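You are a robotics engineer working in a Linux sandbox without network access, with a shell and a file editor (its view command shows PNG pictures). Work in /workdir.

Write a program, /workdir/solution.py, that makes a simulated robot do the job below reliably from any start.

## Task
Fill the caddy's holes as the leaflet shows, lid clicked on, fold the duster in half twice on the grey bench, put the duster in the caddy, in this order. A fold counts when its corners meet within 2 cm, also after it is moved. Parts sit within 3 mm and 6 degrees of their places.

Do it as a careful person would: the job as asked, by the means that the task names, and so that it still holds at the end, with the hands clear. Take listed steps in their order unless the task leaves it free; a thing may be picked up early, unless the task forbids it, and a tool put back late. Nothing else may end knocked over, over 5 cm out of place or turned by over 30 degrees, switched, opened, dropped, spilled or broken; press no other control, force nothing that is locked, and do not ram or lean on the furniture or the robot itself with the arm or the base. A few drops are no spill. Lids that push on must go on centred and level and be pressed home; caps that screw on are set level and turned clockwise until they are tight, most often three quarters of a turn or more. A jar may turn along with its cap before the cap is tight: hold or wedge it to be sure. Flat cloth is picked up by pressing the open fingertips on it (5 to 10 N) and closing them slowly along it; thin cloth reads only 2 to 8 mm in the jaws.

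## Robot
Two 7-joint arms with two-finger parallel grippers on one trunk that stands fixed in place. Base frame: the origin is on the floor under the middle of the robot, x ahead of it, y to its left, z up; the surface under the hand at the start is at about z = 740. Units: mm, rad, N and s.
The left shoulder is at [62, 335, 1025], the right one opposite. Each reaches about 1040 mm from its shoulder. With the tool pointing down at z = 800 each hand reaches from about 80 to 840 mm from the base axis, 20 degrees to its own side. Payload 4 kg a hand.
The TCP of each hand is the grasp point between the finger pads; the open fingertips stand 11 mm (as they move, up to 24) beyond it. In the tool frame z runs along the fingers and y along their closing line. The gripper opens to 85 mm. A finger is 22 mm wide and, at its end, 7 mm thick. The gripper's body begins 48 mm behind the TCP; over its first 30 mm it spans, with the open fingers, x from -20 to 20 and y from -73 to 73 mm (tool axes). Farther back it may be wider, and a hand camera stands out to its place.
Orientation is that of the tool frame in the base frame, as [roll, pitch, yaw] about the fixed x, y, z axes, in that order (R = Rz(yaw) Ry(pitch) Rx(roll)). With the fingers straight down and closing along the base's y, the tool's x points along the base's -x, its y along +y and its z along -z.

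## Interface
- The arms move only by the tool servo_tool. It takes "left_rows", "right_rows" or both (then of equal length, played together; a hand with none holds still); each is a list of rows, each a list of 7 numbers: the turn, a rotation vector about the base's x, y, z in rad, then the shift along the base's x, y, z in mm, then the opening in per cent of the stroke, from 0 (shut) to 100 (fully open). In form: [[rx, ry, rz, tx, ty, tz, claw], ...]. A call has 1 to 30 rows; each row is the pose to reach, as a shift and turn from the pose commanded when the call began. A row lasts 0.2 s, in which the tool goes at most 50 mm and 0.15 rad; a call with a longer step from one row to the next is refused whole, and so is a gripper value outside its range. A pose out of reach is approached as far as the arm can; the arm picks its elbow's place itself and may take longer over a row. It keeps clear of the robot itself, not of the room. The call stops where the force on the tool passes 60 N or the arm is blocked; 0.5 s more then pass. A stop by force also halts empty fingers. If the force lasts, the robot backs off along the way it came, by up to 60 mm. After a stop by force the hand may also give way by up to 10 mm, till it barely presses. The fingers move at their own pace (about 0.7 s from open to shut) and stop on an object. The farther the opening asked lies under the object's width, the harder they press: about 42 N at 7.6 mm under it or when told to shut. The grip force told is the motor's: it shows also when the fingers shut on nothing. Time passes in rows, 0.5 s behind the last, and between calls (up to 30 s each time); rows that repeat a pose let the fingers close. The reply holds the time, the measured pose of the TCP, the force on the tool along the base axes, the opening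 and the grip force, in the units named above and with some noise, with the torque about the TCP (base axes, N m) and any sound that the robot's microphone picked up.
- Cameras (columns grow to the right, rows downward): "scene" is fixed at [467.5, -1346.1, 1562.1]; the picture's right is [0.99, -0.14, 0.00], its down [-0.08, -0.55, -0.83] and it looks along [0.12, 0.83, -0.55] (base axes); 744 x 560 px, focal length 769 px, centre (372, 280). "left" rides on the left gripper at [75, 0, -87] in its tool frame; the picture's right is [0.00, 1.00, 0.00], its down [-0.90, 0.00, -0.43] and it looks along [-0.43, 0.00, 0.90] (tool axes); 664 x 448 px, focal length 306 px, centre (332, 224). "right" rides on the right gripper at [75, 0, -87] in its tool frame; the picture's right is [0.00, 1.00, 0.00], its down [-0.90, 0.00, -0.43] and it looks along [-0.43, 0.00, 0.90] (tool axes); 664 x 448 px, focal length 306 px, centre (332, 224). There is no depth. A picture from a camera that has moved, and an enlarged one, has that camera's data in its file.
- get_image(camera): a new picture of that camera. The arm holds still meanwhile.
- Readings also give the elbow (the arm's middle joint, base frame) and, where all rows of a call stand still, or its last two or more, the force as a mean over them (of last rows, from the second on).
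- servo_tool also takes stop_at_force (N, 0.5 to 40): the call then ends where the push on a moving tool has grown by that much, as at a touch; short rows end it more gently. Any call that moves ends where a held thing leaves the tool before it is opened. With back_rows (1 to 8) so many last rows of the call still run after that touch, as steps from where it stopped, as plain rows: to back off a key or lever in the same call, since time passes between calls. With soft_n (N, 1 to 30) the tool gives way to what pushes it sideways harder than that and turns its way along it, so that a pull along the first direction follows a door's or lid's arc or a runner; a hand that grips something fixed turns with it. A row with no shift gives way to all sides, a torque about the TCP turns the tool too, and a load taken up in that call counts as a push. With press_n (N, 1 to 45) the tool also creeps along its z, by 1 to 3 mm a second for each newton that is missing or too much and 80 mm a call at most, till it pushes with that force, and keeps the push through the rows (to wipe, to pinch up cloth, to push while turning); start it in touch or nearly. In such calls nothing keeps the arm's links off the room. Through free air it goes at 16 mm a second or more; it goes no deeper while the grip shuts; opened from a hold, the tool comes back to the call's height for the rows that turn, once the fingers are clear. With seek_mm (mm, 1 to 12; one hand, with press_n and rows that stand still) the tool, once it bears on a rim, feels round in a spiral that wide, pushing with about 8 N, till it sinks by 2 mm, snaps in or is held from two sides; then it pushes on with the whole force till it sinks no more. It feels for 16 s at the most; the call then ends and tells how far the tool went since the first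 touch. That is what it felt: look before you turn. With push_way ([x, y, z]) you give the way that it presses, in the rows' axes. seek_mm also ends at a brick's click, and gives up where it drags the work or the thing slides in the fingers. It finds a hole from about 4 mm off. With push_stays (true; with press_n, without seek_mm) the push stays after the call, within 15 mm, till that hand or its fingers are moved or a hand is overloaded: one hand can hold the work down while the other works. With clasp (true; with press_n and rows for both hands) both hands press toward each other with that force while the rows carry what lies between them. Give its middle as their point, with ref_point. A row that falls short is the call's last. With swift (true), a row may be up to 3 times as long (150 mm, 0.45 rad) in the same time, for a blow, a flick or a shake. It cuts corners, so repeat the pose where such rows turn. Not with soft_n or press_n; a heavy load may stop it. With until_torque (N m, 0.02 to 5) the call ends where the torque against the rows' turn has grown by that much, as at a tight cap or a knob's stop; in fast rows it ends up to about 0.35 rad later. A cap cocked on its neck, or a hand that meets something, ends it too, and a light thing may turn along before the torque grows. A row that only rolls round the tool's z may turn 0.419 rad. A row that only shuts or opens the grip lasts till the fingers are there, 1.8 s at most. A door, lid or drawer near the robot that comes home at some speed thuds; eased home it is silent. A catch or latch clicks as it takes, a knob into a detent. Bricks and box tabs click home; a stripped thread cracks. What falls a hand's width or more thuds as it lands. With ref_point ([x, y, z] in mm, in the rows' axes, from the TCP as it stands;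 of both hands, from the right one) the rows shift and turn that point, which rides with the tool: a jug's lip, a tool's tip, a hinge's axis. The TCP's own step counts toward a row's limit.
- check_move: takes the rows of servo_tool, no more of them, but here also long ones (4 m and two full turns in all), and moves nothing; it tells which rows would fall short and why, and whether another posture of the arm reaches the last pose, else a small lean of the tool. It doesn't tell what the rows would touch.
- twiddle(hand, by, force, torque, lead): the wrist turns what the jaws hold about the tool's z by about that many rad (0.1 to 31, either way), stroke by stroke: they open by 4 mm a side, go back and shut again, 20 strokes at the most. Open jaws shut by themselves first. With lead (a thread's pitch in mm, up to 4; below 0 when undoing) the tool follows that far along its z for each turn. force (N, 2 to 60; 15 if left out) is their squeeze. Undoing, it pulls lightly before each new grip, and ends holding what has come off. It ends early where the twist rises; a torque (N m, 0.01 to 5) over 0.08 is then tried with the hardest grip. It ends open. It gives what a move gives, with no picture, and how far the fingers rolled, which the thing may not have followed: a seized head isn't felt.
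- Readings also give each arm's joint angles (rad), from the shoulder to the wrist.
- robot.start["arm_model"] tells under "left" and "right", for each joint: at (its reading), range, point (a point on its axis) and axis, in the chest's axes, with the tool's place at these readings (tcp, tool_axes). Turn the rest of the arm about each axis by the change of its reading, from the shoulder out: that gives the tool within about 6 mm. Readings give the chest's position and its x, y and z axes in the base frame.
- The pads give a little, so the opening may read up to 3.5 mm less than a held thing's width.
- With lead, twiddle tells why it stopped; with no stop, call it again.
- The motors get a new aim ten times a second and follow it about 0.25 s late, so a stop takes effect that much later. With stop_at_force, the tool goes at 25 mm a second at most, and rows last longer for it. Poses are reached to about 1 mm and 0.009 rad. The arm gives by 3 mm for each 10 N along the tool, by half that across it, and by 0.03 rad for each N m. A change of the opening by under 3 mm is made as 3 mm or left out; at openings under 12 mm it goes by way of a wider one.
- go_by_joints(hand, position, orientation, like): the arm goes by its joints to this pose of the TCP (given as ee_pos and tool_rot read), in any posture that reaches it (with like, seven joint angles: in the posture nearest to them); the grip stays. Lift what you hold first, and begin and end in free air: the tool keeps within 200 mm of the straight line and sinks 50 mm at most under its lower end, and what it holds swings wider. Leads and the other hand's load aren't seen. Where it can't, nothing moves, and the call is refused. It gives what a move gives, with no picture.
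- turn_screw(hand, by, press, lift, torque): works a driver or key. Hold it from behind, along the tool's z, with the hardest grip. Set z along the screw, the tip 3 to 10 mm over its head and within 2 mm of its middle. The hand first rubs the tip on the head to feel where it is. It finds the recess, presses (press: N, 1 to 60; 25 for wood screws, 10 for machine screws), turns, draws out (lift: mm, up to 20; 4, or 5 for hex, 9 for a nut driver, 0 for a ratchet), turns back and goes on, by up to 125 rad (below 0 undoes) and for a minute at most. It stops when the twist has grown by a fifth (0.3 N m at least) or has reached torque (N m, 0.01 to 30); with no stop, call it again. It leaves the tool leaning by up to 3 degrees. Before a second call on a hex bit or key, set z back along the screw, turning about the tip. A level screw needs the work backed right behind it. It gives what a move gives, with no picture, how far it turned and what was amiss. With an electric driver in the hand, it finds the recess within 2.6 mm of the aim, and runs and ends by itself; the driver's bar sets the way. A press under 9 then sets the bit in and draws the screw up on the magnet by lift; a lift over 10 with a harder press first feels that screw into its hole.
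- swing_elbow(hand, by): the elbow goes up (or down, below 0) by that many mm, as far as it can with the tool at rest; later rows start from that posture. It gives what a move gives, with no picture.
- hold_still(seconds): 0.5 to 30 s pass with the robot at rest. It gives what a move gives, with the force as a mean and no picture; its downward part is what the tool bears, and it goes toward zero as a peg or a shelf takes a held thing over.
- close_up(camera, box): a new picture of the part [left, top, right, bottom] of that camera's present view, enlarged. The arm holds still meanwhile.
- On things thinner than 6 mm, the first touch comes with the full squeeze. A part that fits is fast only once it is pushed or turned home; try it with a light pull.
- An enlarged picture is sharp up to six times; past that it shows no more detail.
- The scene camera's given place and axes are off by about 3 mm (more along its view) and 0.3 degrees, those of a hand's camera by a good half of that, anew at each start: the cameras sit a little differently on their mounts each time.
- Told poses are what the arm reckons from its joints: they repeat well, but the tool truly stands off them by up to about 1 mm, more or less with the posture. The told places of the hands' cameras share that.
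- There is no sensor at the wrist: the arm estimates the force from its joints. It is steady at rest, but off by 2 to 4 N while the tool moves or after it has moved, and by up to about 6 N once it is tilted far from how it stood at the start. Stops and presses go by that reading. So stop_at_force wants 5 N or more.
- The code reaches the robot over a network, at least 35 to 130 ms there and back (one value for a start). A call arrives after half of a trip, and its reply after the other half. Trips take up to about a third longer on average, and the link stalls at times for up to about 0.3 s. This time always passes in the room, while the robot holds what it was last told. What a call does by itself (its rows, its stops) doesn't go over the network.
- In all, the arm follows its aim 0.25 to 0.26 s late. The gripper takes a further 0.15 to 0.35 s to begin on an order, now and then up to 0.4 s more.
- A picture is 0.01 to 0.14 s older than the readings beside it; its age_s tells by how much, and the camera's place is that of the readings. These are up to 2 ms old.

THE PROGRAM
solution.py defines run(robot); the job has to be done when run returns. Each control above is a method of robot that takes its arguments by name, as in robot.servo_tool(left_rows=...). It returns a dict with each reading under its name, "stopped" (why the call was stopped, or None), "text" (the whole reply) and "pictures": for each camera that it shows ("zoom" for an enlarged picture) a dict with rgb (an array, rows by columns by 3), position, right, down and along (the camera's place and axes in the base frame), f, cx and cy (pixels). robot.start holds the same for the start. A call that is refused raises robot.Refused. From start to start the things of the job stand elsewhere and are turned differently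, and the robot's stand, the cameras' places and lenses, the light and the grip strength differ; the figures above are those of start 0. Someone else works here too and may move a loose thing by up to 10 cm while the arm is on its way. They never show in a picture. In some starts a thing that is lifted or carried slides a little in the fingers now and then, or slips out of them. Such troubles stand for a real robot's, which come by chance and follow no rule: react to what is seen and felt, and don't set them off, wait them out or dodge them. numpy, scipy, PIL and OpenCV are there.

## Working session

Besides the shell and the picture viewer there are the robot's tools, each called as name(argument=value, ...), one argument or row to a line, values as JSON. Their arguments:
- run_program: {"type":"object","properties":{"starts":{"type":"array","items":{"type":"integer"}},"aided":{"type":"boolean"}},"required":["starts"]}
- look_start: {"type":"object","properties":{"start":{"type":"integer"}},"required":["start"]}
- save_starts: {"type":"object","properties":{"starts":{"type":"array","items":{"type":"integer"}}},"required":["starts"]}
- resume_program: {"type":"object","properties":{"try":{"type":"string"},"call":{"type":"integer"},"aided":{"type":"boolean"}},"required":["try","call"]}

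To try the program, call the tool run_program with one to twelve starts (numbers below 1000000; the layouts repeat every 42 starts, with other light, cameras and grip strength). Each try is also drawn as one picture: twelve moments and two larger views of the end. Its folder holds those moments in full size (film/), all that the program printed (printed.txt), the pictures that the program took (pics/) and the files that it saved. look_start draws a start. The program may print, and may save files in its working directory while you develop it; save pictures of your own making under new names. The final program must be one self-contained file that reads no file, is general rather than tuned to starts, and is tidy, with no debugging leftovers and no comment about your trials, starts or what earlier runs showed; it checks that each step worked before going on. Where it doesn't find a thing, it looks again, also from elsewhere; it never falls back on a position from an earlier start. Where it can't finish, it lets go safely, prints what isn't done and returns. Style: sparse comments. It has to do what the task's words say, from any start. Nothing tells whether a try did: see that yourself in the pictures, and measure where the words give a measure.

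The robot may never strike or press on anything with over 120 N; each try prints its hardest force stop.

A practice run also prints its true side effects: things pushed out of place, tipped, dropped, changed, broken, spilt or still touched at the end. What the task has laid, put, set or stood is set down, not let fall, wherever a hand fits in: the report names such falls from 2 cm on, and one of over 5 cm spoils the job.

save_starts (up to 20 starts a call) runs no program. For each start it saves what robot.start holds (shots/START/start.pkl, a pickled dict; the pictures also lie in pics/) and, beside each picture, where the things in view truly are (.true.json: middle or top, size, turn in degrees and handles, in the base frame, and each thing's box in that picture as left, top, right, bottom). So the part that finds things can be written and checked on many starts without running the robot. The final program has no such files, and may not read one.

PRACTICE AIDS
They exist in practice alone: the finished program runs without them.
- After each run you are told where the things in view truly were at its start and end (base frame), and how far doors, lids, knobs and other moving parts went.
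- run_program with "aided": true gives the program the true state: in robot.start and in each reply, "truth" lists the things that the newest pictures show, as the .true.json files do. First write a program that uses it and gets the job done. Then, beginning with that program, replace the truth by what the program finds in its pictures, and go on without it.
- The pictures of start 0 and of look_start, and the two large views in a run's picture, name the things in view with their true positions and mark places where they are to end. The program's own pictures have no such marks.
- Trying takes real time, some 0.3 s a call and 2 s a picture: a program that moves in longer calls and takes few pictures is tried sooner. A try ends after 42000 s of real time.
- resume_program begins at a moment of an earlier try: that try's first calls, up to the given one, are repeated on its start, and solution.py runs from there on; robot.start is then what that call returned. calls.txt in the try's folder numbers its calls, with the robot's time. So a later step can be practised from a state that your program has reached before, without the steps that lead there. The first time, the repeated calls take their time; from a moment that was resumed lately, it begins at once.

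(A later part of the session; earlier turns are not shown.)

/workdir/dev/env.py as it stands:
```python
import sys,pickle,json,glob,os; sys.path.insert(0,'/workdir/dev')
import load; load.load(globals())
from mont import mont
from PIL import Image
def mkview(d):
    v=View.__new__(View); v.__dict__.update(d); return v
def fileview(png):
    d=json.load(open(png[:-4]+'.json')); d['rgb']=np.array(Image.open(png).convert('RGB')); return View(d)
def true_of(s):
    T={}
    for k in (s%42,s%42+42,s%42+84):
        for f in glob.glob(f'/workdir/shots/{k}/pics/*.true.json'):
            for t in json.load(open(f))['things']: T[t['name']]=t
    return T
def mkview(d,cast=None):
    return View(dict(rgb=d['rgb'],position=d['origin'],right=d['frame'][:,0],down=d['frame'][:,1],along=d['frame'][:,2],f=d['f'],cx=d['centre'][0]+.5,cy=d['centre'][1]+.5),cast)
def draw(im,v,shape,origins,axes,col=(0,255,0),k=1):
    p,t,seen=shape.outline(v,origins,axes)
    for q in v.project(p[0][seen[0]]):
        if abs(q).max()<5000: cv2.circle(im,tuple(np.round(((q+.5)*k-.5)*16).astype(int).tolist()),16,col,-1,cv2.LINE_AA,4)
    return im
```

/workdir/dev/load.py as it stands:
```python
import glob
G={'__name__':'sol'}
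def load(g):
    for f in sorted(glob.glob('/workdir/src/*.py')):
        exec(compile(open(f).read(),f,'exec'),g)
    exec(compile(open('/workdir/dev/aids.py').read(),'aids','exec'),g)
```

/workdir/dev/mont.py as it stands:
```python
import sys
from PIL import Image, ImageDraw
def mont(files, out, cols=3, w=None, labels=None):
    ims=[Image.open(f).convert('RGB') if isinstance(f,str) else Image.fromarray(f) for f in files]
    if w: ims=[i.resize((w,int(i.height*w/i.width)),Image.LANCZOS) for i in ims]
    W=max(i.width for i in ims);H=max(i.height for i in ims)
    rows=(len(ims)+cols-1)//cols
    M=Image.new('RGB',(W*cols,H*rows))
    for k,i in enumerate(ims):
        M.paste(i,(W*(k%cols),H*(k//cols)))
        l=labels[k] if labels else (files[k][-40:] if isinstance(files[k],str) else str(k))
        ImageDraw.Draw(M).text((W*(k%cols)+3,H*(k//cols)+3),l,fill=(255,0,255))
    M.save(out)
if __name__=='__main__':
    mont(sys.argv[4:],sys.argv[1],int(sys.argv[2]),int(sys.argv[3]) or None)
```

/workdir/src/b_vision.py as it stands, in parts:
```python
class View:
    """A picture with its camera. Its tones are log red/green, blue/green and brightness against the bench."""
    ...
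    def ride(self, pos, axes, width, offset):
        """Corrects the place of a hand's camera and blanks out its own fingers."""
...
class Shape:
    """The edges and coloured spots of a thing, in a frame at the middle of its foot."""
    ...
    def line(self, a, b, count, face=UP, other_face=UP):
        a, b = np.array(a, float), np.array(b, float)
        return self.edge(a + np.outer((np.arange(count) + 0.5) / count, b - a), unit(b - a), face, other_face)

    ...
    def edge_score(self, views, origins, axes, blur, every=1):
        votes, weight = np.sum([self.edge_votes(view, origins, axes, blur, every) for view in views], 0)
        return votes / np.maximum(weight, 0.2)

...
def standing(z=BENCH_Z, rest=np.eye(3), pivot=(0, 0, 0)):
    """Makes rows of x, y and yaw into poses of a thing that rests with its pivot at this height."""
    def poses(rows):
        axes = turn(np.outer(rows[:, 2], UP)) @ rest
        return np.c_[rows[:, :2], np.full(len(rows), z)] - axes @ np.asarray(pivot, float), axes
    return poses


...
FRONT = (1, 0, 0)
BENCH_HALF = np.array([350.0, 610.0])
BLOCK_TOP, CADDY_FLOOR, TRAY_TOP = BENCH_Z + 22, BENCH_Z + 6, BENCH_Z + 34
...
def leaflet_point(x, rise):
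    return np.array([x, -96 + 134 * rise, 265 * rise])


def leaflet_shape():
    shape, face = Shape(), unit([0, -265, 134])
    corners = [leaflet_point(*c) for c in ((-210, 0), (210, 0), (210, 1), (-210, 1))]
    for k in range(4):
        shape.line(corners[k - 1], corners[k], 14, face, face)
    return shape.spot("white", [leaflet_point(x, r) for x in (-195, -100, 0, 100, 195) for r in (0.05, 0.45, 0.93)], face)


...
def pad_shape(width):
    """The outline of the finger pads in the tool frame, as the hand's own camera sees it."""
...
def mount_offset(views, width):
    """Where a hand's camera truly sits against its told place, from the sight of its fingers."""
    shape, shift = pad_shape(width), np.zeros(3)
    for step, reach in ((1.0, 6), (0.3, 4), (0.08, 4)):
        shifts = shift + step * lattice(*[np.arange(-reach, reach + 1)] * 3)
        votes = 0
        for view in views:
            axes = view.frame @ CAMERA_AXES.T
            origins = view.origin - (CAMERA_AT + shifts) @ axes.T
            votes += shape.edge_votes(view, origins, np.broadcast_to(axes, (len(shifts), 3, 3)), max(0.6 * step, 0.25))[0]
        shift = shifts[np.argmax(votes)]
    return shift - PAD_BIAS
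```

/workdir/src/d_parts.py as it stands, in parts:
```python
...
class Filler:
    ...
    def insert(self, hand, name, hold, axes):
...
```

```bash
        return np.minimum(BENCH_HALF[0] - np.abs(u), BENCH_HALF[1] - np.abs(v))

    def caddy_distance(self, points):
        u, v = into(self.caddy, points)
        tray = np.maximum(np.abs(u), np.abs(v - TRAY_MIDDLE[1]))
        return np.minimum(box_distance(np.abs(u) - 113, np.abs(v + 113) - 42, points[..., 2] - BLOCK_TOP),
                          box_distance(np.abs(tray - 109) - 4, points[..., 2] - TRAY_TOP))

    def leaflet_distance(self, points):
        u, v = into(self.leaflet, points)
        height = points[..., 2] - BENCH_Z
        return box_distance(np.abs(u) - 214, np.max([0.451 * height - 0.892 * (v + 104), height - 270, v - 100], 0))

    def room_on_bench(self, points):
        """How far these places on the bench are from its edges, the caddy and the leaflet."""
        u, v = into(self.caddy, points)
        p, q = into(self.leaflet, points)
        return np.min([self.bench_margin(points), box_distance(np.abs(u) - 113, np.abs(v) - 155),
                       box_distance(np.abs(p) - 214, np.maximum(-104 - q, q - 400))], 0)

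    def arm_balls(self, hand):
        rig = self.rig
        balls = placed(hand_balls(rig.width(hand)), rig.pos(hand), rig.axes(hand))
        wrist = rig.pos(hand) - WRIST_TO_TCP * rig.axes(hand)[:, 2]
        return np.r_[balls, np.c_[np.linspace(wrist, rig.state[hand + "_elbow"], 6), np.full(6, 55.0)]]

    def clearance(self, balls, skip=(), others=None):
        """The least distance from these balls to anything but the bench, the duster and the skipped things."""
        points, radii = balls[:, :3], balls[:, 3]
        u, v = into(self.bench, points)
        distances = [self.leaflet_distance(points), BENCH_HALF[0] + 60 - u, BENCH_HALF[1] + 190 - v]
        if "caddy" not in skip:
            distances.append(self.caddy_distance(points))
        for name, (origin, axes) in self.parts.items():
            if name not in skip:
                radius, height = SIZES[name]
                x, y, z = ((points - origin) @ axes).T
                distances.append(box_distance(np.hypot(x, y) - radius, np.abs(z - height / 2) - height / 2))
        if others is not None:
            distances.append((np.linalg.norm(points[:, None] - others[:, :3], axis=2) - others[:, 3]).min(1) - 25)
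        return float((np.min(distances, 0) - radii).min())

    def heap_distance(self, balls):
        if not len(self.heap):
            return 999.0
        level = np.linalg.norm(balls[:, None, :2] - self.heap, axis=2).min(1)
        return float((box_distance(level - 4, balls[:, 2] - BENCH_Z - 60) - balls[:, 3]).min())

    def route(self, hand, pos, axes, balls, skip=()):
        """Waypoints to a pose, by the shortest way that keeps the hand and its load clear."""
        rig = self.rig
        start, others = rig.pos(hand), self.arm_balls(OTHER[hand])

        def room(pose):
            now = placed(balls, *pose)
            return min(self.clearance(now, skip, others), self.heap_distance(now) + 10)

        wanted = min(18.0, room((start, rig.axes(hand))) - 1, room((pos, axes)) - 1)
        allowed = max(1.15, strain(hand, start, rig.axes(hand)) + 0.1)
        halfway, half_turned = next(rig.legs(hand, [(pos, axes)]))[0](0.5)
        outward = unit((halfway - SHOULDER[hand])[:2])
        best = None
        for height, radius in itertools.product((0, 915, 970, 1050), (None, 520, 400)):
            goals = [(at(start, height), None)] * bool(height > start[2] + 5)
            if radius:
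                goals.append((at(SHOULDER[hand][:2] + radius * outward, max(height, halfway[2])), half_turned))
            goals += [(at(pos, height), axes)] * bool(height > pos[2] + 5) + [(pos, axes)]
            poses = [pose(t) for pose, length, angle in rig.legs(hand, goals)
                     for t in np.linspace(0, 1, 2 + int(length / 20 + angle / 0.2))]
            fault = max(0, wanted - min(map(room, poses))) + 15 * max(0, max(strain(hand, *p) for p in poses) - allowed)
            if best is None or fault < best[0]:
                best = fault, goals
            if not fault:
                break
        return best[1]

    def travel(self, hand, pos, axes, claw=None, load=None, skip=(), speed=185.0):
        """Brings a hand through free air to a pose; load is balls in its tool frame."""
        rig = self.rig
        balls = hand_balls(max(rig.width(hand), claw or 0))
        if load is not None:
            balls = np.r_[balls, load]
        for attempt in range(2):
            if rig.is_at(hand, pos, axes, 1.0) and claw in (None, rig.claw[hand]):
                return
            held = rig.width(hand)
            rig.follow({hand: self.route(hand, pos, axes, balls, skip)}, {hand: claw}, speed)
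            if load is not None and rig.width(hand) < held - 2.5:
                raise Failed("the load left the fingers")
            if rig.is_at(hand, pos, axes):
                return
            if attempt == 0:
                self.straighten(hand)
        raise Failed(f"the {hand} hand did not reach its place")

    def straighten(self, hand):
        """Brings an arm's elbow back up."""
        with contextlib.suppress(self.rig.robot.Refused):
            self.rig.call("swing_elbow", hand=hand, by=300)

    def park(self, hand):
        if norm(self.rig.pos(hand) - PARK[hand][0]) > 10:
            self.travel(hand, *PARK[hand], claw=STROKE)
        if abs(self.rig.state[hand + "_joint angles"][2]) > 0.9:
            self.straighten(hand)

    def viewpoint(self, hand, point, height, unlike=()):
        """A pose from which a hand's camera looks down on a point, away from the given camera places."""
        outward = bearing(point - SHOULDER[hand])
        now = split_axes(self.rig.axes(hand))[0]
        others, balls = self.arm_balls(OTHER[hand]), hand_balls(STROKE)
        best = None
        for swing, pitch, scale in itertools.product(np.arange(-2.4, 2.5, 0.4), (-0.25, 0, 0.2, 0.45, 0.7), (1, 0.75)):
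            axes = tool_axes(outward + swing, pitch)
            sight = axes @ CAMERA_AXES @ [0, -0.27, 1]
            camera = point + sight * scale * height / sight[2]
            pos = camera - axes @ CAMERA_AT
            effort = strain(hand, pos, axes)
            cost = effort + 20 * max(effort - 0.9, 0) + 4 * norm(sight[:2]) ** 2 + 3 * (1 - scale)
            cost += 0.2 * abs(wrap(outward + swing - now)) + sum(max(0, 3 - norm(camera - u) / 50) for u in unlike)
            if best is None or cost < best[0]:
                cost += max(0, 25 - self.clearance(placed(balls, pos, axes), others=others))
            if best is None or cost < best[0]:
                best = cost, pos, axes
        return best[1:]

    def overlook(self, point, height=420.0, unlike=(), hand=None):
        point = at(point, BENCH_Z)
        hand = hand or ("left" if point[1] > 0 else "right")
        if abs(self.rig.pos(OTHER[hand])[1] - point[1]) < 330:
            self.park(OTHER[hand])
        self.travel(hand, *self.viewpoint(hand, point, height, unlike), claw=STROKE)
        return self.picture(hand)

    def picture(self, camera):
        view = self.rig.look(camera)
        view.balance(self.rig.cast.get(camera), self.bench_box())
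        return view

    def bench_box(self):
        return self.bench[:2] - BENCH_HALF, self.bench[:2] + [60, BENCH_HALF[1]]

    def survey(self):
        """Finds the bench, the leaflet and the caddy, and returns views of the bench."""
        rig = self.rig
        first = [rig.view_of(camera, rig.robot.start["pictures"][camera]) for camera in HANDS]
        views = []
        for x, y in ((530, 330), (560, 170), (500, 450)):
            rig.follow({hand: [(at((x, y * SIDE[hand]), 1075), tool_axes(0.0, 0.15))] for hand in HANDS})
            views += [rig.look(hand) for hand in HANDS]
            wide = first + views + [rig.look("scene")]
            if self.find_furniture(wide):
                break
        else:
            raise Failed("the bench and the leaflet were not found")
        for view in wide:
            view.balance(None, self.bench_box())
        for hand, view in zip(HANDS, views[-2:]):
            rig.cast[hand] = view.cast
            rig.mount[hand] = mount_offset([view, rig.peer(hand, rig.pos(hand), 45)], rig.width(hand))
        rig.cast["scene"] = wide[-1].cast
        views += [self.overlook(self.bench[:2] + [-170, y]) for y in (380, -40)]
        if not self.find_caddy(wide + views[-2:]):
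            self.seek_caddy()
        self.find_heap(views)
        return views

    def find_furniture(self, views):
        rows = lattice(np.arange(450, 1000, 7), np.arange(-550, 550, 7), [0])
        self.bench, bench_score = search(bench_shape(), views, standing(), rows, (1, 1, 0.001), 5, 2)
        rows = lattice(np.arange(0, 320, 20), np.arange(-440, 440, 20), np.arange(-2.17, -0.9, 0.12)) + self.bench
        self.leaflet, leaflet_score = search(leaflet_shape(), views, standing(), rows, (1, 1, 0.005), 10, 2)
        note("furniture", self.bench, bench_score, self.leaflet, leaflet_score)
        return bench_score > 0.25 and leaflet_score > 0.28

    def find_caddy(self, views):
        rows = lattice(np.arange(-270, 220, 16), np.arange(-540, 540, 16), np.arange(0, 6.28, 0.175)) + self.bench
        found, score = search(caddy_shape(), views, standing(), rows, (1, 1, 0.008), 8, 1.5)
        note("caddy", found, score)
        if score > 0.35:
            self.set_caddy(found)
        return score > 0.35

    def seek_caddy(self):
        places = [self.bench[:2] + [-120, y] for y in (-330, -100, 150, 400)]
        for place in places if self.caddy is None else [self.caddy[:2]] + places:
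            if self.find_caddy([self.overlook(place)]):
                return
        raise Failed("the caddy was not found")

    def set_caddy(self, frame):
        """Takes the caddy's new place, with the parts that are in it."""
        for name, (origin, axes) in self.parts.items():
            u, v = into(self.caddy, origin)
            if abs(u) < 113 and abs(v) < 155:
                self.parts[name] = out_of(frame, [u, v, origin[2]]), turn((frame[2] - self.caddy[2]) * UP) @ axes
        self.caddy = np.array(frame[:3])

    def find_heap(self, views):
        places = out_of(self.bench, lattice(np.arange(-380, 300, 6), np.arange(-640, 640, 6), [BENCH_Z + 14]))
        seen = sum(view.shows(places).astype(int) for view in views)
        yellow = sum(sample(view.yellow() * view.open, view.project(places)) for view in views)
        self.heap = places[(yellow > 0.6 * seen) & (seen > 0), :2]

    def fixture_hulls(self):
        board = [leaflet_point(x, rise) for x in (-218, 218) for rise in (-0.03, 1.02)] + [(218, 104, 0), (-218, 104, 0)]
        return [out_of(self.leaflet, np.add(board, BENCH_Z * UP)),
                out_of(self.caddy, lattice((-115, 115), (-157, 157), (BENCH_Z, TRAY_TOP)))]

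    def find_part(self, name, views):
        """Looks for a standing part all over the bench in these views."""
        self.parts.pop(name, None)
        hulls = self.fixture_hulls() + [part_hull(other, *pose) for other, pose in self.parts.items()]
        views = [view.without(hulls) for view in views]
        square = name == "bar"
        rows = out_of(self.bench, lattice(np.arange(-345, 260, 4), np.arange(-605, 605, 4), [0, 0.52, 1.05] if square else [0]))
        rows = rows[self.room_on_bench(rows) > 5]
        row, score = search(SHAPES[name], views, standing(), rows, (1, 1, 0.07 * square), 3, 1.2)
        note("part", name, row, score)
        if score > 0.33:
            self.parts[name] = at(row, BENCH_Z), turn(row[2] * UP)
        return name in self.parts

    def seek_part(self, name, near=None):
        places = [self.bench[:2] + [x, y] for x in (-190, -40) for y in (0, 380, -380)]
        for place in places if near is None else [near] + places:
            first = self.overlook(place, 360)
            if self.find_part(name, [first]) and self.find_part(name, [first, self.overlook(self.parts[name][0], 300, [first.origin])]):
                return
        raise Failed(f"the {name} was not found")
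E
python3 - <<'E'
s=open('/workdir/src/c_world.py').read()
s=s.replace('''        if "caddy" not in skip:''','''        if "caddy" not in skip and self.caddy is not None:''')
open('/workdir/src/c_world.py','w').write(s)
s=open('/workdir/src/a_motion.py').read()
s=s.replace("import copy","import contextlib\nimport copy")
open('/workdir/src/a_motion.py','w').write(s)
E
cat > src/d_parts.py <<'E'
# For each part: its width in the jaws, the height on it that is gripped, and how far the fingertips pass that.
GRIPS = {"can": (52.0, 30.0, 8.5), "lid": (53.5, 6.5, 4.2), "stick": (26.0, 40.0, 14.0),
         "bar": (24.0, 43.0, 15.0), "brush": (20.0, 39.0, 14.0)}
PITCHES = (0.0, 0.2, -0.2, 0.4, -0.35, 0.6)
LID_SEAT = CADDY_FLOOR + 32.5
HOVER = 62.0


def grip_point(name, foot, axes):
    """Where the TCP is when it holds a part that stands on foot."""
    width, height, depth = GRIPS[name]
    return foot + height * UP - (fingertip(width) - depth) * axes[:, 2]


def yaw_of(axes):
    return bearing(axes[:, 0])


class Filler:
    """Puts the parts into the caddy."""

    def __init__(self, place):
        self.place, self.rig = place, place.rig

    def seat(self, name):
        if name == "lid":
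            return at(self.place.parts["can"][0], LID_SEAT)
        return at(out_of(self.place.caddy, HOLES[name]), CADDY_FLOOR)

    def stance(self, hand, name, foot, yaw, pitch, seated=False):
        """The cost and the tool axes of the best way to hold a part that stands on foot."""
        place = self.place
        outward = bearing(foot - SHOULDER[hand])
        headings = yaw + np.arange(4) * math.pi / 2 if name == "bar" else yaw + np.arange(24) * math.pi / 12
        balls = hand_balls(GRIPS[name][0] + (10 if seated else 22))
        parked = placed(hand_balls(STROKE), *PARK[OTHER[hand]])
        best = (math.inf, None)
        for heading in headings:
            axes = tool_axes(heading, pitch)
            pos = grip_point(name, foot, axes)
            effort = max(strain(hand, pos, axes), strain(hand, at(pos, 900), axes))
            if effort >= 1:
                continue
            swept = np.concatenate([placed(balls, pos + z * UP, axes) for z in (0, 25, 60)])
            room = place.clearance(swept, (name, "can") if seated and name == "lid" else (name,), parked)
            if room < 1.5:
                continue
            cost = 1.5 * effort ** 2 + 0.15 * abs(wrap(heading - outward)) + max(0, 12 - room) / 5
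            cost += max(0, 10 - place.heap_distance(swept)) / 6
            if seated:
                cost += abs(math.sin(heading - yaw)) * 0.3
            best = min(best, (cost, axes), key=lambda option: option[0])
        return best

    def carry_plan(self, hand, name, source, goal, seated):
        """The cheapest (cost, hand, axes to pick with, axes to put down with) between two (foot, yaw)."""
        best = (math.inf, hand, None, None)
        for pitch in PITCHES:
            if 3 * abs(pitch) < best[0]:
                (cost, pick), (more, put) = self.stance(hand, name, *source, pitch), self.stance(hand, name, *goal, pitch, seated)
                best = min(best, (cost + more + 3 * abs(pitch), hand, pick, put), key=lambda plan: plan[0])
        return best

    def relay_spots(self, name):
        """Free places on the bench that both hands get at, the best first."""
        place = self.place
        spots = lattice(np.arange(320, 700, 20), np.arange(-260, 400, 20), [BENCH_Z])
        room = place.room_on_bench(spots) + 25
        for other, (origin, _) in place.parts.items():
            if other != name:
                room = np.minimum(room, np.linalg.norm(spots[:, :2] - origin[:2], axis=1) - SIZES[other][0])
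        if len(place.heap):
            room = np.minimum(room, np.linalg.norm(spots[:, None, :2] - place.heap, axis=2).min(1))
        far = np.max([np.linalg.norm(spots[:, :2] - SHOULDER[hand][:2], axis=1) for hand in HANDS], 0)
        cost = np.maximum(far - 600, 0) / 60 + np.maximum(130 - room, 0) / 30 + np.abs(spots[:, 1]) / 400
        return spots[room > 65][np.argsort(cost[room > 65])]

    def next_carry(self, name):
        """How to take a part to its seat or, if no hand can, to where the other hand gets it."""
        origin, axes = self.place.parts[name]
        source, seat = (origin, yaw_of(axes)), (self.seat(name), self.place.caddy[2])
        plans = [(*self.carry_plan(hand, name, source, seat, True), None) for hand in HANDS]
        if min(plan[0] for plan in plans) > 4:
            for spot, hand in itertools.product(self.relay_spots(name)[:12:6], HANDS):
                yaw = bearing(spot - SHOULDER[OTHER[hand]])
                cost, *first = self.carry_plan(hand, name, source, (spot, yaw), False)
                if cost < math.inf and norm(spot - origin) > 40:
                    plans.append((cost + 2 + self.carry_plan(OTHER[hand], name, (spot, yaw), seat, True)[0], *first, spot))
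        cost, *plan = min(plans, key=lambda plan: plan[0])
        note("plan", name, [round(p[0], 1) for p in plans], plan[0], plan[3])
        if cost == math.inf:
            raise Failed(f"no hand can take the {name} to its place")
        return plan

    def sight(self, hand, name):
        """Looks closely at a standing part and takes its exact place."""
        origin, axes = self.place.parts[name]
        view = self.rig.peer(hand, origin + SIZES[name][1] * 0.6 * UP, 55)
        square = name == "bar"
        rows = lattice(np.arange(-15, 16, 2.5), np.arange(-15, 16, 2.5), np.arange(0, 1.57, 0.2) if square else [0])
        row, score = search(SHAPES[name], [view], standing(origin[2]), rows + at(origin, 0), (1, 1, 0.07 * square), 1.5, 0.4, 2)
        note("sight", name, row, score, row[:2] - origin[:2])
        if score > 0.27:
            self.place.parts[name] = at(row, origin[2]), turn((yaw_of(axes) + wrap(row[2] - yaw_of(axes), math.pi / 2)) * UP)
        return score > 0.27

    def pick(self, hand, name, axes):
        """Takes a standing part and lifts it; returns its pose in the tool frame."""
        place, rig = self.place, self.rig
        width = GRIPS[name][0]
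        foot, planned = place.parts[name]
        above = grip_point(name, foot, axes) + (SIZES[name][1] - GRIPS[name][1] + 42) * UP
        place.travel(hand, above, axes, claw=min(width + 22, STROKE))
        if not self.sight(hand, name):
            raise Failed(f"the {name} is not where it was")
        foot, found = place.parts[name]
        if name == "bar":
            axes = found @ planned.T @ axes
        pos = grip_point(name, foot, axes)
        rig.move(hand, at(pos, above[2] - 15), axes)
        if rig.move(hand, pos, axes, speed=60, stop_at_force=9)["stopped"] and rig.pos(hand)[2] > pos[2] + 2.5:
            raise Failed(f"the fingers met something at the {name}")
        self.settle(hand, pos, axes)
        rig.jaws({hand: width - 7}, 4)
        note("grip", name, rig.width(hand), rig.state[hand + "_finger_force"], rig.pos(hand) - pos)
        if abs(rig.width(hand) - width + 1) > 3.5:
            raise Failed(f"the {name} is not in the jaws")
        del place.parts[name]
        return rig.axes(hand).T @ (foot - rig.pos(hand)) * [1, 0, 1], tool_axes(0, self.pitch(hand)).T

    def pitch(self, hand):
        return math.asin(self.rig.axes(hand)[2, 0])

    def settle(self, hand, pos, axes):
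        """Takes out what is left between the hand and a pose."""
        rig = self.rig
        if norm(rig.pos(hand) - pos) > 0.35 or Rotation.from_matrix(rig.axes(hand) @ axes.T).magnitude() > 0.006:
            rig.move(hand, pos, axes)

    def held_pose(self, hand, hold):
        return self.rig.pos(hand) + self.rig.axes(hand) @ hold[0], self.rig.axes(hand) @ hold[1]

    def carry(self, hand, name, hold, foot, axes):
        rig = self.rig
        self.place.travel(hand, foot - axes @ hold[0], axes, load=part_balls(name, *hold))

    def check_hold(self, hand, name, hold):
        """Sees how a part sits in the fingers now."""
        rig = self.rig
        origin, axes = self.held_pose(hand, hold)
        tool, height = rig.axes(hand), GRIPS[name][1]
        view = rig.peer(hand, origin + SIZES[name][1] * 0.6 * axes[:, 2], 50)

        def poses(rows):
            turned = turn(np.outer(rows[:, 2], tool[:, 1])) @ axes
            return origin + height * (axes[:, 2] - turned[:, :, 2]) + rows[:, :2] @ tool[:, ::2].T, turned
        row, score = refine(SHAPES[name], [view], poses, [0, 0, 0], (1, 1, 0.02), 2, 0.4)
        note("hold", name, row * [1, 1, 57.3], score, SHAPES[name].score([view], *poses(np.zeros((1, 3))), 0.4))
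        return hold

    def sight_caddy(self, hand, name, held):
        """Takes the caddy's exact place from a close view of its holes."""
        place = self.place
        hulls = [held] + [part_hull(other, *pose) for other, pose in place.parts.items()]
        view = self.rig.peer(hand, at(self.seat(name), BLOCK_TOP), 95).without(hulls)
        shape = block_shape([hole for hole in HOLES if PARTS.index(hole) >= PARTS.index(name)])
        hole = at(HOLES.get(name, HOLES["can"]), 0)

        def poses(rows):
            origins, axes = standing(pivot=hole)(rows)
            return origins + rows[:, 3:] * UP, axes
        start = np.array([*out_of(place.caddy, hole)[:2], place.caddy[2], 0])
        rows = start + lattice(np.arange(-12, 13, 3), np.arange(-12, 13, 3), (-0.04, 0, 0.04), [0])
        row, score = search(shape, [view], poses, rows, (1, 1, 0.01, 1), 2, 0.5, 1)
        note("block", name, (row - start) * [1, 1, 57.3, 1], score)
        if score < 0.4 or abs(row[3]) > 5:
            return False
        place.set_caddy([*poses(row[None])[0][0, :2], row[2]])
        return True

    def insert(self, hand, name, hold, axes):
        place, rig = self.place, self.rig
        planned = place.caddy[2]
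        back = at(way(yaw_of(axes)), 0) * (SIZES[name][0] + 5)
        mouth = CADDY_FLOOR + SIZES["can"][1] if name == "lid" else BLOCK_TOP
        self.carry(hand, name, hold, at(self.seat(name), mouth + HOVER) - back, axes)
        hold = self.check_hold(hand, name, hold)
        held = part_hull(name, *self.held_pose(hand, hold), 3)
        if not self.sight_caddy(hand, name, held):
            raise Failed("the caddy is not where it was")
        if name == "lid":
            self.sight_can(hand, held)
        axes = turn((place.caddy[2] - planned) * UP) @ axes
        home = self.seat(name) - axes @ hold[0]
        ready = home + (mouth + 4 - self.seat(name)[2]) * UP
        rig.follow({hand: [(at(ready, rig.pos(hand)[2] - 5), axes), (ready, axes)]}, speed=90)
        self.settle(hand, ready, axes)
        reply = rig.move(hand, home - 2 * UP, axes, speed=15, stop_at_force=7)
        note("insert", name, rig.pos(hand) - home, rig.force(hand), reply["stopped"], reply.get("sound"))
        if name == "lid":
            for force in (15, 30, 45):
                reply = rig.jaws({hand: rig.claw[hand]}, 6, press_n=force)
                note("press", force, rig.pos(hand) - home, rig.force(hand), reply["stopped"], reply.get("sound"), rig.width(hand))
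            rig.jaws({hand: rig.claw[hand]}, 6, press_n=3)
        elif rig.pos(hand)[2] > home[2] + 4:
            reply = rig.jaws({hand: rig.claw[hand]}, 3, press_n=10, seek_mm=4, push_way=[0, 0, -1])
            note("seek", rig.pos(hand) - home, reply["text"][-300:])
        self.let_go(hand, name)
        place.parts[name] = self.seat(name), turn(place.caddy[2] * UP)
        self.sight(hand, name)

    def sight_can(self, hand, held):
        origin, axes = self.place.parts["can"]
        view = self.rig.peer(hand, origin + SIZES["can"][1] * UP, 45).without([held])
        rim = Shape([(25, 0), (25, 1)]).ring(25, 0, 60, 1).spot("cream", [(8, 0, -4), (0, 12, -4), (0, -12, -4)])
        row, score = refine(rim, [view], standing(origin[2] + SIZES["can"][1]), at(origin, 0), (1, 1, 0), 1.0, 0.4)
        note("rim", row[:2] - origin[:2], row[:2] - self.seat("can")[:2], score)
        self.place.parts["can"] = at(row, origin[2]), axes

    def let_go(self, hand, name):
        rig = self.rig
        rig.jaws({hand: GRIPS[name][0] + 10}, 3)
        rig.shift(hand, (SIZES[name][1] - GRIPS[name][1] + 42) * UP, speed=90)

    def set_down(self, hand, name, hold, spot, axes):
        rig = self.rig
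        self.carry(hand, name, hold, spot + 6 * UP, axes)
        rig.move(hand, spot - 3 * UP - axes @ hold[0], axes, speed=12, stop_at_force=5)
        self.let_go(hand, name)
        self.place.parts[name] = spot, turn(yaw_of(axes) * UP)

    def fit(self, name):
        while True:
            hand, pick, put, spot = self.next_carry(name)
            self.place.park(OTHER[hand])
            hold = self.pick(hand, name, pick)
            self.check_hold(hand, name, hold)
            self.rig.shift(hand, 25 * UP, speed=80)
            if spot is None:
                return self.insert(hand, name, hold, put)
            self.set_down(hand, name, hold, spot, put)
E
cat >> dev/aids.py <<'E'
_RIG=[None]
def note(*a):
    r=_RIG[0]
    s=' '.join(('%.2f'%x if isinstance(x,float) else np.array2string(x,precision=2 if abs(x).max()<20 else 1) if isinstance(x,np.ndarray) and x.size else str(x)) for x in a).replace('\n','')
    if r is None: print(s); return
    with open('notes.txt','a') as f: f.write('[%d t%.0f] %s\n'%(getattr(r,'_n',0),r.state.get('clock',0),s))
_STD=('clock','left_','right_','chest','left joints','right joints','taken')
_call0=Rig.call
def _call(self,name,**a):
    _RIG[0]=self; self._n=getattr(self,'_n',0)+1; t0=_time.time()
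    try: r=_call0(self,name,**a)
    except Exception as e:
        note('REFUSED',name,str(e)[:300]); raise
    extra=' | '.join(l for l in r['text'].split('\n') if not l.startswith(_STD) and 'times; it has' not in l)
    hs=[h for h in HANDS if h+'_rows' in a or a.get('hand')==h]
    with open('trace.txt','a') as f:
        f.write('%d t%.1f (%.0fs) %s %s '%(self._n,self.state['clock'],_time.time()-_T0,name,{k:(len(v) if k.endswith('_rows') and isinstance(v,list) else v) for k,v in a.items()}))
        for h in hs:
            hd,ln=split_axes(self.axes(h)); f.write('%s %s hd%.0f lean%s w%.1f F%s J%s '%(h[0],self.pos(h),math.degrees(hd),np.round(np.degrees(ln)),self.width(h),self.force(h),np.array(self.state[h+'_joint angles'])))
        t=truth(self,'duster')
        if t and hs: f.write(' C%s'%np.array(t['own_corners']).astype(int).tolist())
        f.write(' '+extra+'\n')
    if extra and 'changed by as much as was asked' not in extra: note('  >>',extra[:260])
    if 'camera' in a:
        c=a['camera']
        with open('views.pkl','ab') as f: _pickle.dump((self._n,c,(self.pos(c),self.axes(c),self.width(c),self.mount[c]) if c in HANDS else None,self.cast.get(c),{k:v for k,v in self.state.items() if k not in('pictures','text','arm_model')}),f)
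    return r
Rig.call=_call
def checkpoint(place,tag):
    r=place.rig
    _pickle.dump(dict(n=r._n,claw=r.claw,mount=r.mount,cast=r.cast,place={k:v for k,v in place.__dict__.items() if k!='rig'}),open('cp_%s.pkl'%tag,'wb'))
    note('CHECKPOINT',tag)
E
cat > solution.py <<'E'
import os; os.environ['OPENBLAS_NUM_THREADS']='1'
import sys; sys.path.insert(0,'/workdir/dev')
import load; load.load(globals())
def run(robot):
    place=Workplace(Rig(robot))
    views=place.survey()
    for n in ('bar','can','stick','lid','brush'): place.find_part(n,views)
    f=Filler(place)
    try:
        for n in PARTS:
            f.fit(n)
    except Failed as e:
        print('FAILED',e)
    checkpoint(place,'filled')
E
python3 - <<'E'
import sys; sys.path.insert(0,'/workdir/dev')
from env import *
for h,l in ((1.0,[.3,.5]),(-2.5,[-.9,.7])):
    print(split_axes(leaning(h,np.array(l))))
print(split_axes(tool_axes(2.0,.5)), tool_axes(2.0,.5)-leaning(2.0,.5*way(2.0)))
for h in HANDS: print(strain(h,*PARK[h]), plain_posture(h,*PARK[h]), strain(h,at((530,330*SIDE[h]),1075),tool_axes(0,.15)))
E
python3 dev/t_close.py | grep -E "stick|brush"
```

```text
(1.0, array([0.3, 0.5]))
(-2.5, array([-0.9,  0.7]))
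(2.0, array([-0.2,  0.5])) [[-0.  0.  0.]
 [ 0.  0.  0.]
 [ 0.  0. -0.]]
0.0 [-0.5057913155944035, 0.2604532449919461, 0.0, 1.8901437382552155, 0.0, 0.9909956703426315, 0.5057913155944034] 0.0
0.0 [-0.5057913155944035, 0.2604532449919461, 0.0, 1.8901437382552155, 0.0, 0.9909956703426315, 0.5057913155944034] 0.0
3 left stick [-0.71 -0.2 ] 0.56  0.1s
3 left brush [-0.03 -0.38] 0.43  0.1s
5 right stick [-0.06  1.3 ] 0.59  0.1s
5 right brush [0.37 0.77] 0.44  0.1s
12 right stick [-1.15  0.46] 0.56  0.1s
12 right brush [0.71 0.4 ] 0.46  0.1s
30 right stick [-0.44  0.93] 0.55  0.1s
30 right brush [1.06 1.07] 0.46  0.1s
```

run_program(
  starts=[5,30],
  aided=true,
)

```text
start 5: the program ran to its end; ended at 32 s after 21 calls; force stops 0; side effects: pk tin is still touched; picture: runs/008_start5/film.png
truly, at the start (base frame, mm): wooden caddy middle [559.0, -523.0, 757.0], turned 161.0 degrees; blue polish can middle [435.0, -126.0, 761.0], turned 12.0 degrees; white lime stick middle [447.0, -248.0, 768.0], turned 166.0 degrees; red rouge bar middle [406.0, 65.0, 771.0], turned 19.0 degrees; dabbing brush middle [371.0, -206.0, 781.0], turned -175.0 degrees; can lid middle [479.0, -22.0, 745.0], turned -36.0 degrees; duster middle [637.0, 156.0, 760.0], its own corners [[661.0, 252.0, 741.0], [633.0, 172.0, 741.0], [598.0, 20.0, 741.0], [677.0, 135.0, 741.0]], 21% lying open; grey bench top [675.0, -180.0, 740.0], turned -90.0 degrees; caddy top [546.0, -562.0, 746.0], turned 161.0 degrees
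truly, at the end (base frame, mm): wooden caddy middle [559.0, -523.0, 757.0], turned 161.0 degrees; blue polish can middle [638.0, -453.0, 844.0], turned 9.0 degrees; white lime stick middle [447.0, -248.0, 768.0], turned 166.0 degrees; red rouge bar middle [406.0, 65.0, 771.0], turned 19.0 degrees; dabbing brush middle [371.0, -206.0, 781.0], turned -175.0 degrees; can lid middle [479.0, -22.0, 745.0], turned -36.0 degrees; duster middle [637.0, 156.0, 760.0], its own corners [[661.0, 252.0, 741.0], [633.0, 172.0, 741.0], [598.0, 20.0, 741.0], [677.0, 135.0, 741.0]], 21% lying open; grey bench top [675.0, -180.0, 740.0], turned -90.0 degrees; caddy top [546.0, -562.0, 746.0], turned 161.0 degrees; leaflet middle [917.0, -118.0, 873.0], turned -89.0 degrees
FAILED the caddy is not where it was

start 30: the program ran to its end; ended at 34 s after 22 calls; force stops 0; side effects: pk tin is still touched; picture: runs/008_start30/film.png
truly, at the start (base frame, mm): wooden caddy middle [592.0, -447.0, 757.0], turned -162.0 degrees; blue polish can middle [618.0, -1.0, 761.0], turned 108.0 degrees; white lime stick middle [565.0, -140.0, 768.0], turned 17.0 degrees; red rouge bar middle [465.0, 362.0, 771.0], turned 79.0 degrees; dabbing brush middle [441.0, -33.0, 781.0], turned -175.0 degrees; can lid middle [502.0, 204.0, 745.0], turned 30.0 degrees; duster middle [689.0, 238.0, 756.0], its own corners [[724.0, 335.0, 741.0], [691.0, 255.0, 741.0], [633.0, 102.0, 741.0], [779.0, 184.0, 741.0]], 24% lying open; grey bench top [725.0, -80.0, 740.0], turned -90.0 degrees; caddy top [604.0, -487.0, 746.0], turned -162.0 degrees
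truly, at the end (base frame, mm): wooden caddy middle [592.0, -447.0, 757.0], turned -162.0 degrees; blue polish can middle [600.0, -305.0, 845.0], turned 52.0 degrees; white lime stick middle [565.0, -140.0, 768.0], turned 17.0 degrees; red rouge bar middle [465.0, 362.0, 771.0], turned 79.0 degrees; dabbing brush middle [441.0, -33.0, 781.0], turned -175.0 degrees; can lid middle [502.0, 204.0, 745.0], turned 30.0 degrees; duster middle [689.0, 238.0, 756.0], its own corners [[724.0, 335.0, 741.0], [691.0, 255.0, 741.0], [633.0, 102.0, 741.0], [779.0, 184.0, 741.0]], 24% lying open; grey bench top [725.0, -80.0, 740.0], turned -90.0 degrees; caddy top [604.0, -487.0, 746.0], turned -162.0 degrees; leaflet middle [870.0, -109.0, 873.0], turned -91.0 degrees
FAILED the caddy is not where it was
```

```bash
cd /workdir && cat runs/008_start5/notes.txt runs/008_start30/notes.txt; python3 dev/mont.py tmp/m.png 3 520 $(ls runs/008_start5/pics/*.png | tail -3)
```

```text
[4 t7] furniture [ 665.1 -189.3    0. ] 0.47 [ 920.4 -127.4   -1.6] 0.66
[10 t11] caddy [ 557.9 -524.1    2.8] 0.59
[10 t11] part bar [406.1  61.7   0.5] 0.45
[10 t11] part can [ 435.4 -132.2    0. ] 0.46
[10 t11] part stick [ 448.4 -251.7    0. ] 0.30
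[10 t11] part lid [478.1 -27.5   0. ] 0.62
[10 t11] part brush [ 372.1 -210.3    0. ] 0.49
[10 t11] plan can [inf, np.float64(1.2)] right None
[13 t21] sight can [ 435.1 -129.7    0. ] 0.35 [-0.33  2.51]
[16 t27] grip can 52.00 22.90 [-0.22 -0.01  0.39]
[17 t27] hold can [-15.8  21.5 -25.3] 0.46 [0.19]
[20 t31] hold can [-15.1  20.9 -24.2] 0.50 [0.16]
[21 t31] block can [-3.   -6.28 -0.05 -7.22] 0.67
[21 t31] CHECKPOINT filled
[4 t7] furniture [716.  -90.3  -0. ] 0.41 [ 893.6 -110.7   -1.6] 0.40
[10 t13] caddy [ 593.6 -449.3    3.5] 0.54
[10 t13] part bar [465.5 361.6  -0.1] 0.35
[10 t13] part can [620.4  -0.1   0. ] 0.45
[10 t13] part stick [ 566.6 -139.4    0. ] 0.52
[10 t13] part lid [504.4 209.5   0. ] 0.62
[10 t13] part brush [443.3 -31.5   0. ] 0.44
[10 t13] plan can [np.float64(4.5), np.float64(1.5)] right None
[13 t22] sight can [618.2   1.9   0. ] 0.60 [-2.14  2.04]
[17 t29] grip can 51.70 26.60 [ 0.59 -0.33  0.79]
[18 t29] hold can [ -5.2   3.4 -27.1] 0.53 [0.32]
[21 t33] hold can [  2.11  -2.48 -12.89] 0.35 [0.27]
[22 t33] block can [ 4.17  0.52 -0.05  6.28] 0.71
[22 t33] CHECKPOINT filled
```

View /workdir/tmp/m.png

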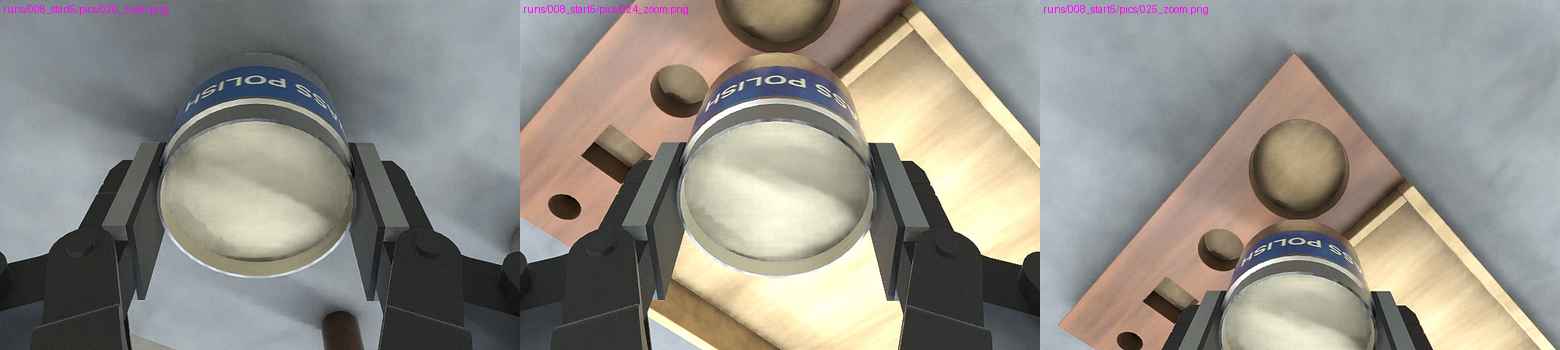

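```bash
cd /workdir && python3 - <<'E'
s=open('src/b_vision.py').read()
s=s.replace("    shape, shift = pad_shape(width), np.zeros(3)\n","    shape, shift = pad_shape(width), np.zeros(3)\n    views = [copy.copy(view) for view in views]\n    for view in views:\n        view.open = np.ones_like(view.open)\n")
s=s.replace("BENCH_HALF = np.array([350.0, 610.0])","BENCH_HALF = np.array([360.0, 620.0])")
open('src/b_vision.py','w').write(s)
E
cat >> dev/env.py <<'E'
def runviews(run):
    out={}
    with open(f'/workdir/runs/{run}/views.pkl','rb') as f:
        while True:
            try: r=pickle.load(f)
            except EOFError: break
            out[r[0]]=r
    return out
def runfile(run,n):
    fs=sorted(f for f in glob.glob(f'/workdir/runs/{run}/pics/*.png') if not os.path.basename(f).startswith('000_'))
    fs.sort(key=lambda f:int(os.path.basename(f).split('_')[0]))
    ks=sorted(runviews(run)); return fs[len(fs)-len(ks)+ks.index(n)]
def runview(run,n):
    r=runviews(run)[n]; f=runfile(run,n)
    d=json.load(open(f[:-4]+'.json')); d['rgb']=np.array(Image.open(f).convert('RGB')); v=View(d,r[3])
    if r[2]: v.ride(*r[2])
    v.state=r[4]; v.cam=r[1]; v.hand=r[2]
    return v
E
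cat runs/008_start5/calls.txt | head -14; python3 - <<'E'
import sys; sys.path.insert(0,'dev')
from env import *
ims=[]
def tri(obs):
    A=np.zeros((3,3));b=np.zeros(3)
    for o,d in obs: M=np.eye(3)-np.outer(d,d); A+=M; b+=M@o
    return np.linalg.solve(A,b)
data=[]
for s in (1,3,4,7,9,10,18,19,22,26,27,29,32,34,35,39):
    v=fileview(f'shots/{s}/pics/000_scene.png'); t=true_of(s)['leaflet']; data.append((v,np.array([[*t['centre'][:2],math.radians(t['yaw'])]])))
def shp(q):
    sh=Shape(); c=[(-q[0],q[1],q[2]),(q[0],q[1],q[2]),(q[0],q[3],q[4]),(-q[0],q[3],q[4])]
    for k in range(4): sh.line(c[k-1],c[k],20)
    return sh
q=np.array([210,-96,1,38,265.])
for bl in (10,5):
    r=optimize.minimize(lambda q:-sum(shp(q).edge_score([v],*standing()(p),bl)[0] for v,p in data),q,method='Nelder-Mead',options=dict(initial_simplex=np.r_[[q],q+8*np.eye(5)],maxfev=250)); q=r.x; print(q,r.fun/len(data))
for v,p in [data[i] for i in (0,4,13)]: ims.append(draw(v.rgb.copy(),v,shp(q),*standing()(p),col=(255,0,0)))
mont(ims,'tmp/m.png',3,660)
E
```

```text
1 6.6 s servo_tool
2 6.7 s get_image
3 6.8 s get_image
4 6.9 s get_image
5 8.3 s close_up
6 8.6 s close_up
7 10.1 s servo_tool
8 10.1 s get_image
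9 11.3 s servo_tool
10 11.4 s get_image
11 19.0 s servo_tool
12 21.3 s servo_tool
13 21.4 s close_up
14 22.3 s servo_tool
[209.6 -96.5   6.8  57.  264.7] -0.6571132676692828
[210.2 -95.9   5.9  57.5 264.2] -0.6736653057392235
```

View /workdir/tmp/m.png

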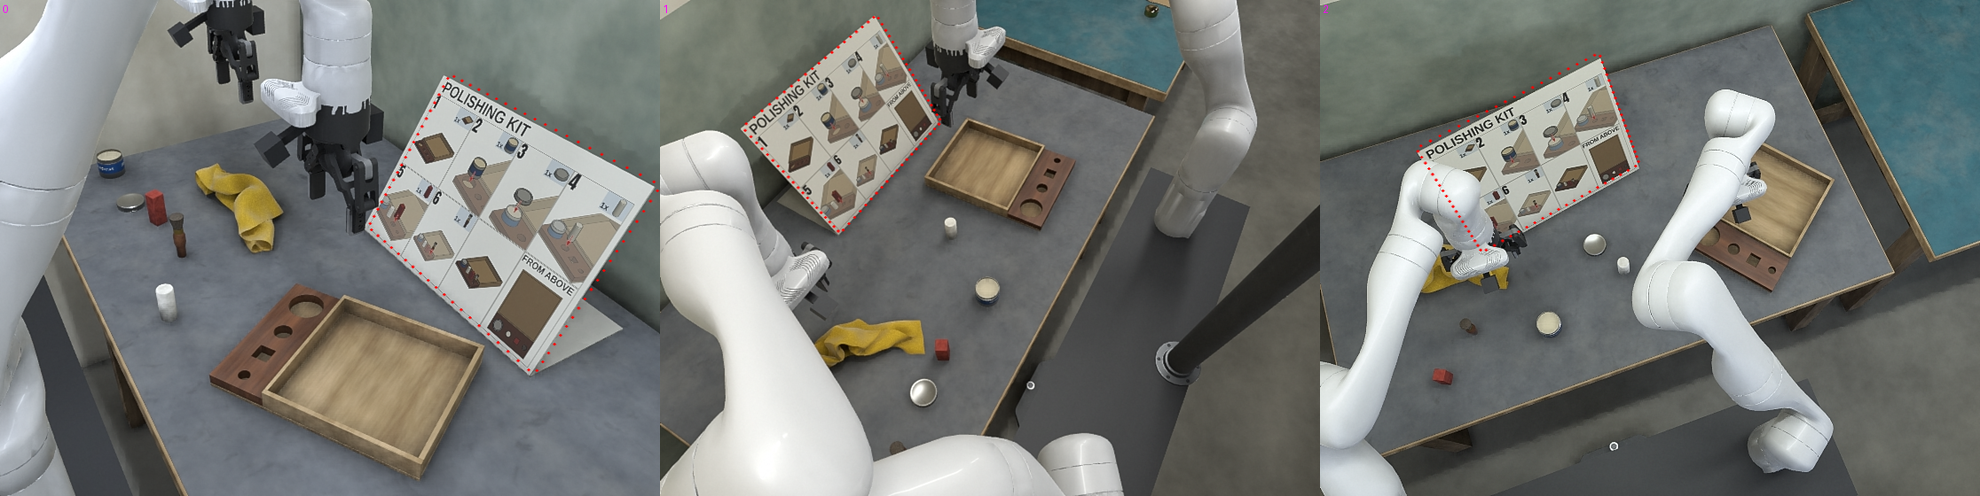

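```bash
cd /workdir && sed -i 's/np.array(\[x, -96 + 134 \* rise, 265 \* rise\])/np.array([x, -96 + 153 * rise, 5 + 259 * rise])/; s/unit(\[0, -265, 134\])/unit([0, -259, 153])/' src/b_vision.py && sed -i 's/0.451 \* height - 0.892 \* (v + 104)/0.5 * height - 0.866 * (v + 104)/; s/BENCH_HALF\[0\] + 60 - u, BENCH_HALF\[1\] + 190 - v/BENCH_HALF[0] + 50 - u, BENCH_HALF[1] + 180 - v/' src/c_world.py
```

```text
(no output)
```

run_program(
  starts=[5,30],
  aided=true,
)

```text
start 5: the program ran to its end; ended at 156 s after 102 calls; force stops 0; side effects: none; picture: runs/009_start5/film.png
truly, at the start (base frame, mm): wooden caddy middle [559.0, -523.0, 757.0], turned 161.0 degrees; blue polish can middle [435.0, -126.0, 761.0], turned 12.0 degrees; white lime stick middle [447.0, -248.0, 768.0], turned 166.0 degrees; red rouge bar middle [406.0, 65.0, 771.0], turned 19.0 degrees; dabbing brush middle [371.0, -206.0, 781.0], turned -175.0 degrees; can lid middle [479.0, -22.0, 745.0], turned -36.0 degrees; duster middle [637.0, 156.0, 760.0], its own corners [[661.0, 252.0, 741.0], [633.0, 172.0, 741.0], [598.0, 20.0, 741.0], [677.0, 135.0, 741.0]], 21% lying open; grey bench top [675.0, -180.0, 740.0], turned -90.0 degrees; caddy top [546.0, -562.0, 746.0], turned 161.0 degrees
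truly, at the end (base frame, mm): wooden caddy middle [560.0, -523.0, 757.0], turned 162.0 degrees; blue polish can middle [666.0, -440.0, 767.0], turned 9.0 degrees; white lime stick middle [604.0, -419.0, 774.0], turned 133.0 degrees; red rouge bar middle [556.0, -403.0, 777.0], turned -18.0 degrees; dabbing brush middle [510.0, -388.0, 788.0], turned 147.0 degrees; can lid middle [666.0, -441.0, 787.0], turned -34.0 degrees; duster middle [637.0, 156.0, 760.0], its own corners [[661.0, 252.0, 741.0], [633.0, 172.0, 741.0], [598.0, 20.0, 741.0], [677.0, 135.0, 741.0]], 21% lying open; grey bench top [675.0, -180.0, 740.0], turned -90.0 degrees; caddy top [547.0, -563.0, 746.0], turned 162.0 degrees

start 30: the program ran to its end; ended at 59 s after 39 calls; force stops 0; side effects: pk lid is still touched; picture: runs/009_start30/film.png
truly, at the start (base frame, mm): wooden caddy middle [592.0, -447.0, 757.0], turned -162.0 degrees; blue polish can middle [618.0, -1.0, 761.0], turned 108.0 degrees; white lime stick middle [565.0, -140.0, 768.0], turned 17.0 degrees; red rouge bar middle [465.0, 362.0, 771.0], turned 79.0 degrees; dabbing brush middle [441.0, -33.0, 781.0], turned -175.0 degrees; can lid middle [502.0, 204.0, 745.0], turned 30.0 degrees; duster middle [689.0, 238.0, 756.0], its own corners [[724.0, 335.0, 741.0], [691.0, 255.0, 741.0], [633.0, 102.0, 741.0], [779.0, 184.0, 741.0]], 24% lying open; grey bench top [725.0, -80.0, 740.0], turned -90.0 degrees; caddy top [604.0, -487.0, 746.0], turned -162.0 degrees
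truly, at the end (base frame, mm): wooden caddy middle [592.0, -448.0, 757.0], turned -162.0 degrees; blue polish can middle [628.0, -317.0, 767.0], turned 51.0 degrees; white lime stick middle [565.0, -140.0, 768.0], turned 17.0 degrees; red rouge bar middle [465.0, 362.0, 771.0], turned 79.0 degrees; dabbing brush middle [441.0, -33.0, 781.0], turned -175.0 degrees; can lid middle [597.0, -311.0, 855.0], turned -26.0 degrees; duster middle [689.0, 238.0, 756.0], its own corners [[724.0, 335.0, 741.0], [691.0, 255.0, 741.0], [633.0, 102.0, 741.0], [779.0, 184.0, 741.0]], 24% lying open; grey bench top [725.0, -80.0, 740.0], turned -90.0 degrees; caddy top [605.0, -487.0, 746.0], turned -162.0 degrees; leaflet middle [870.0, -109.0, 873.0], turned -91.0 degrees
FAILED the caddy is not where it was
```

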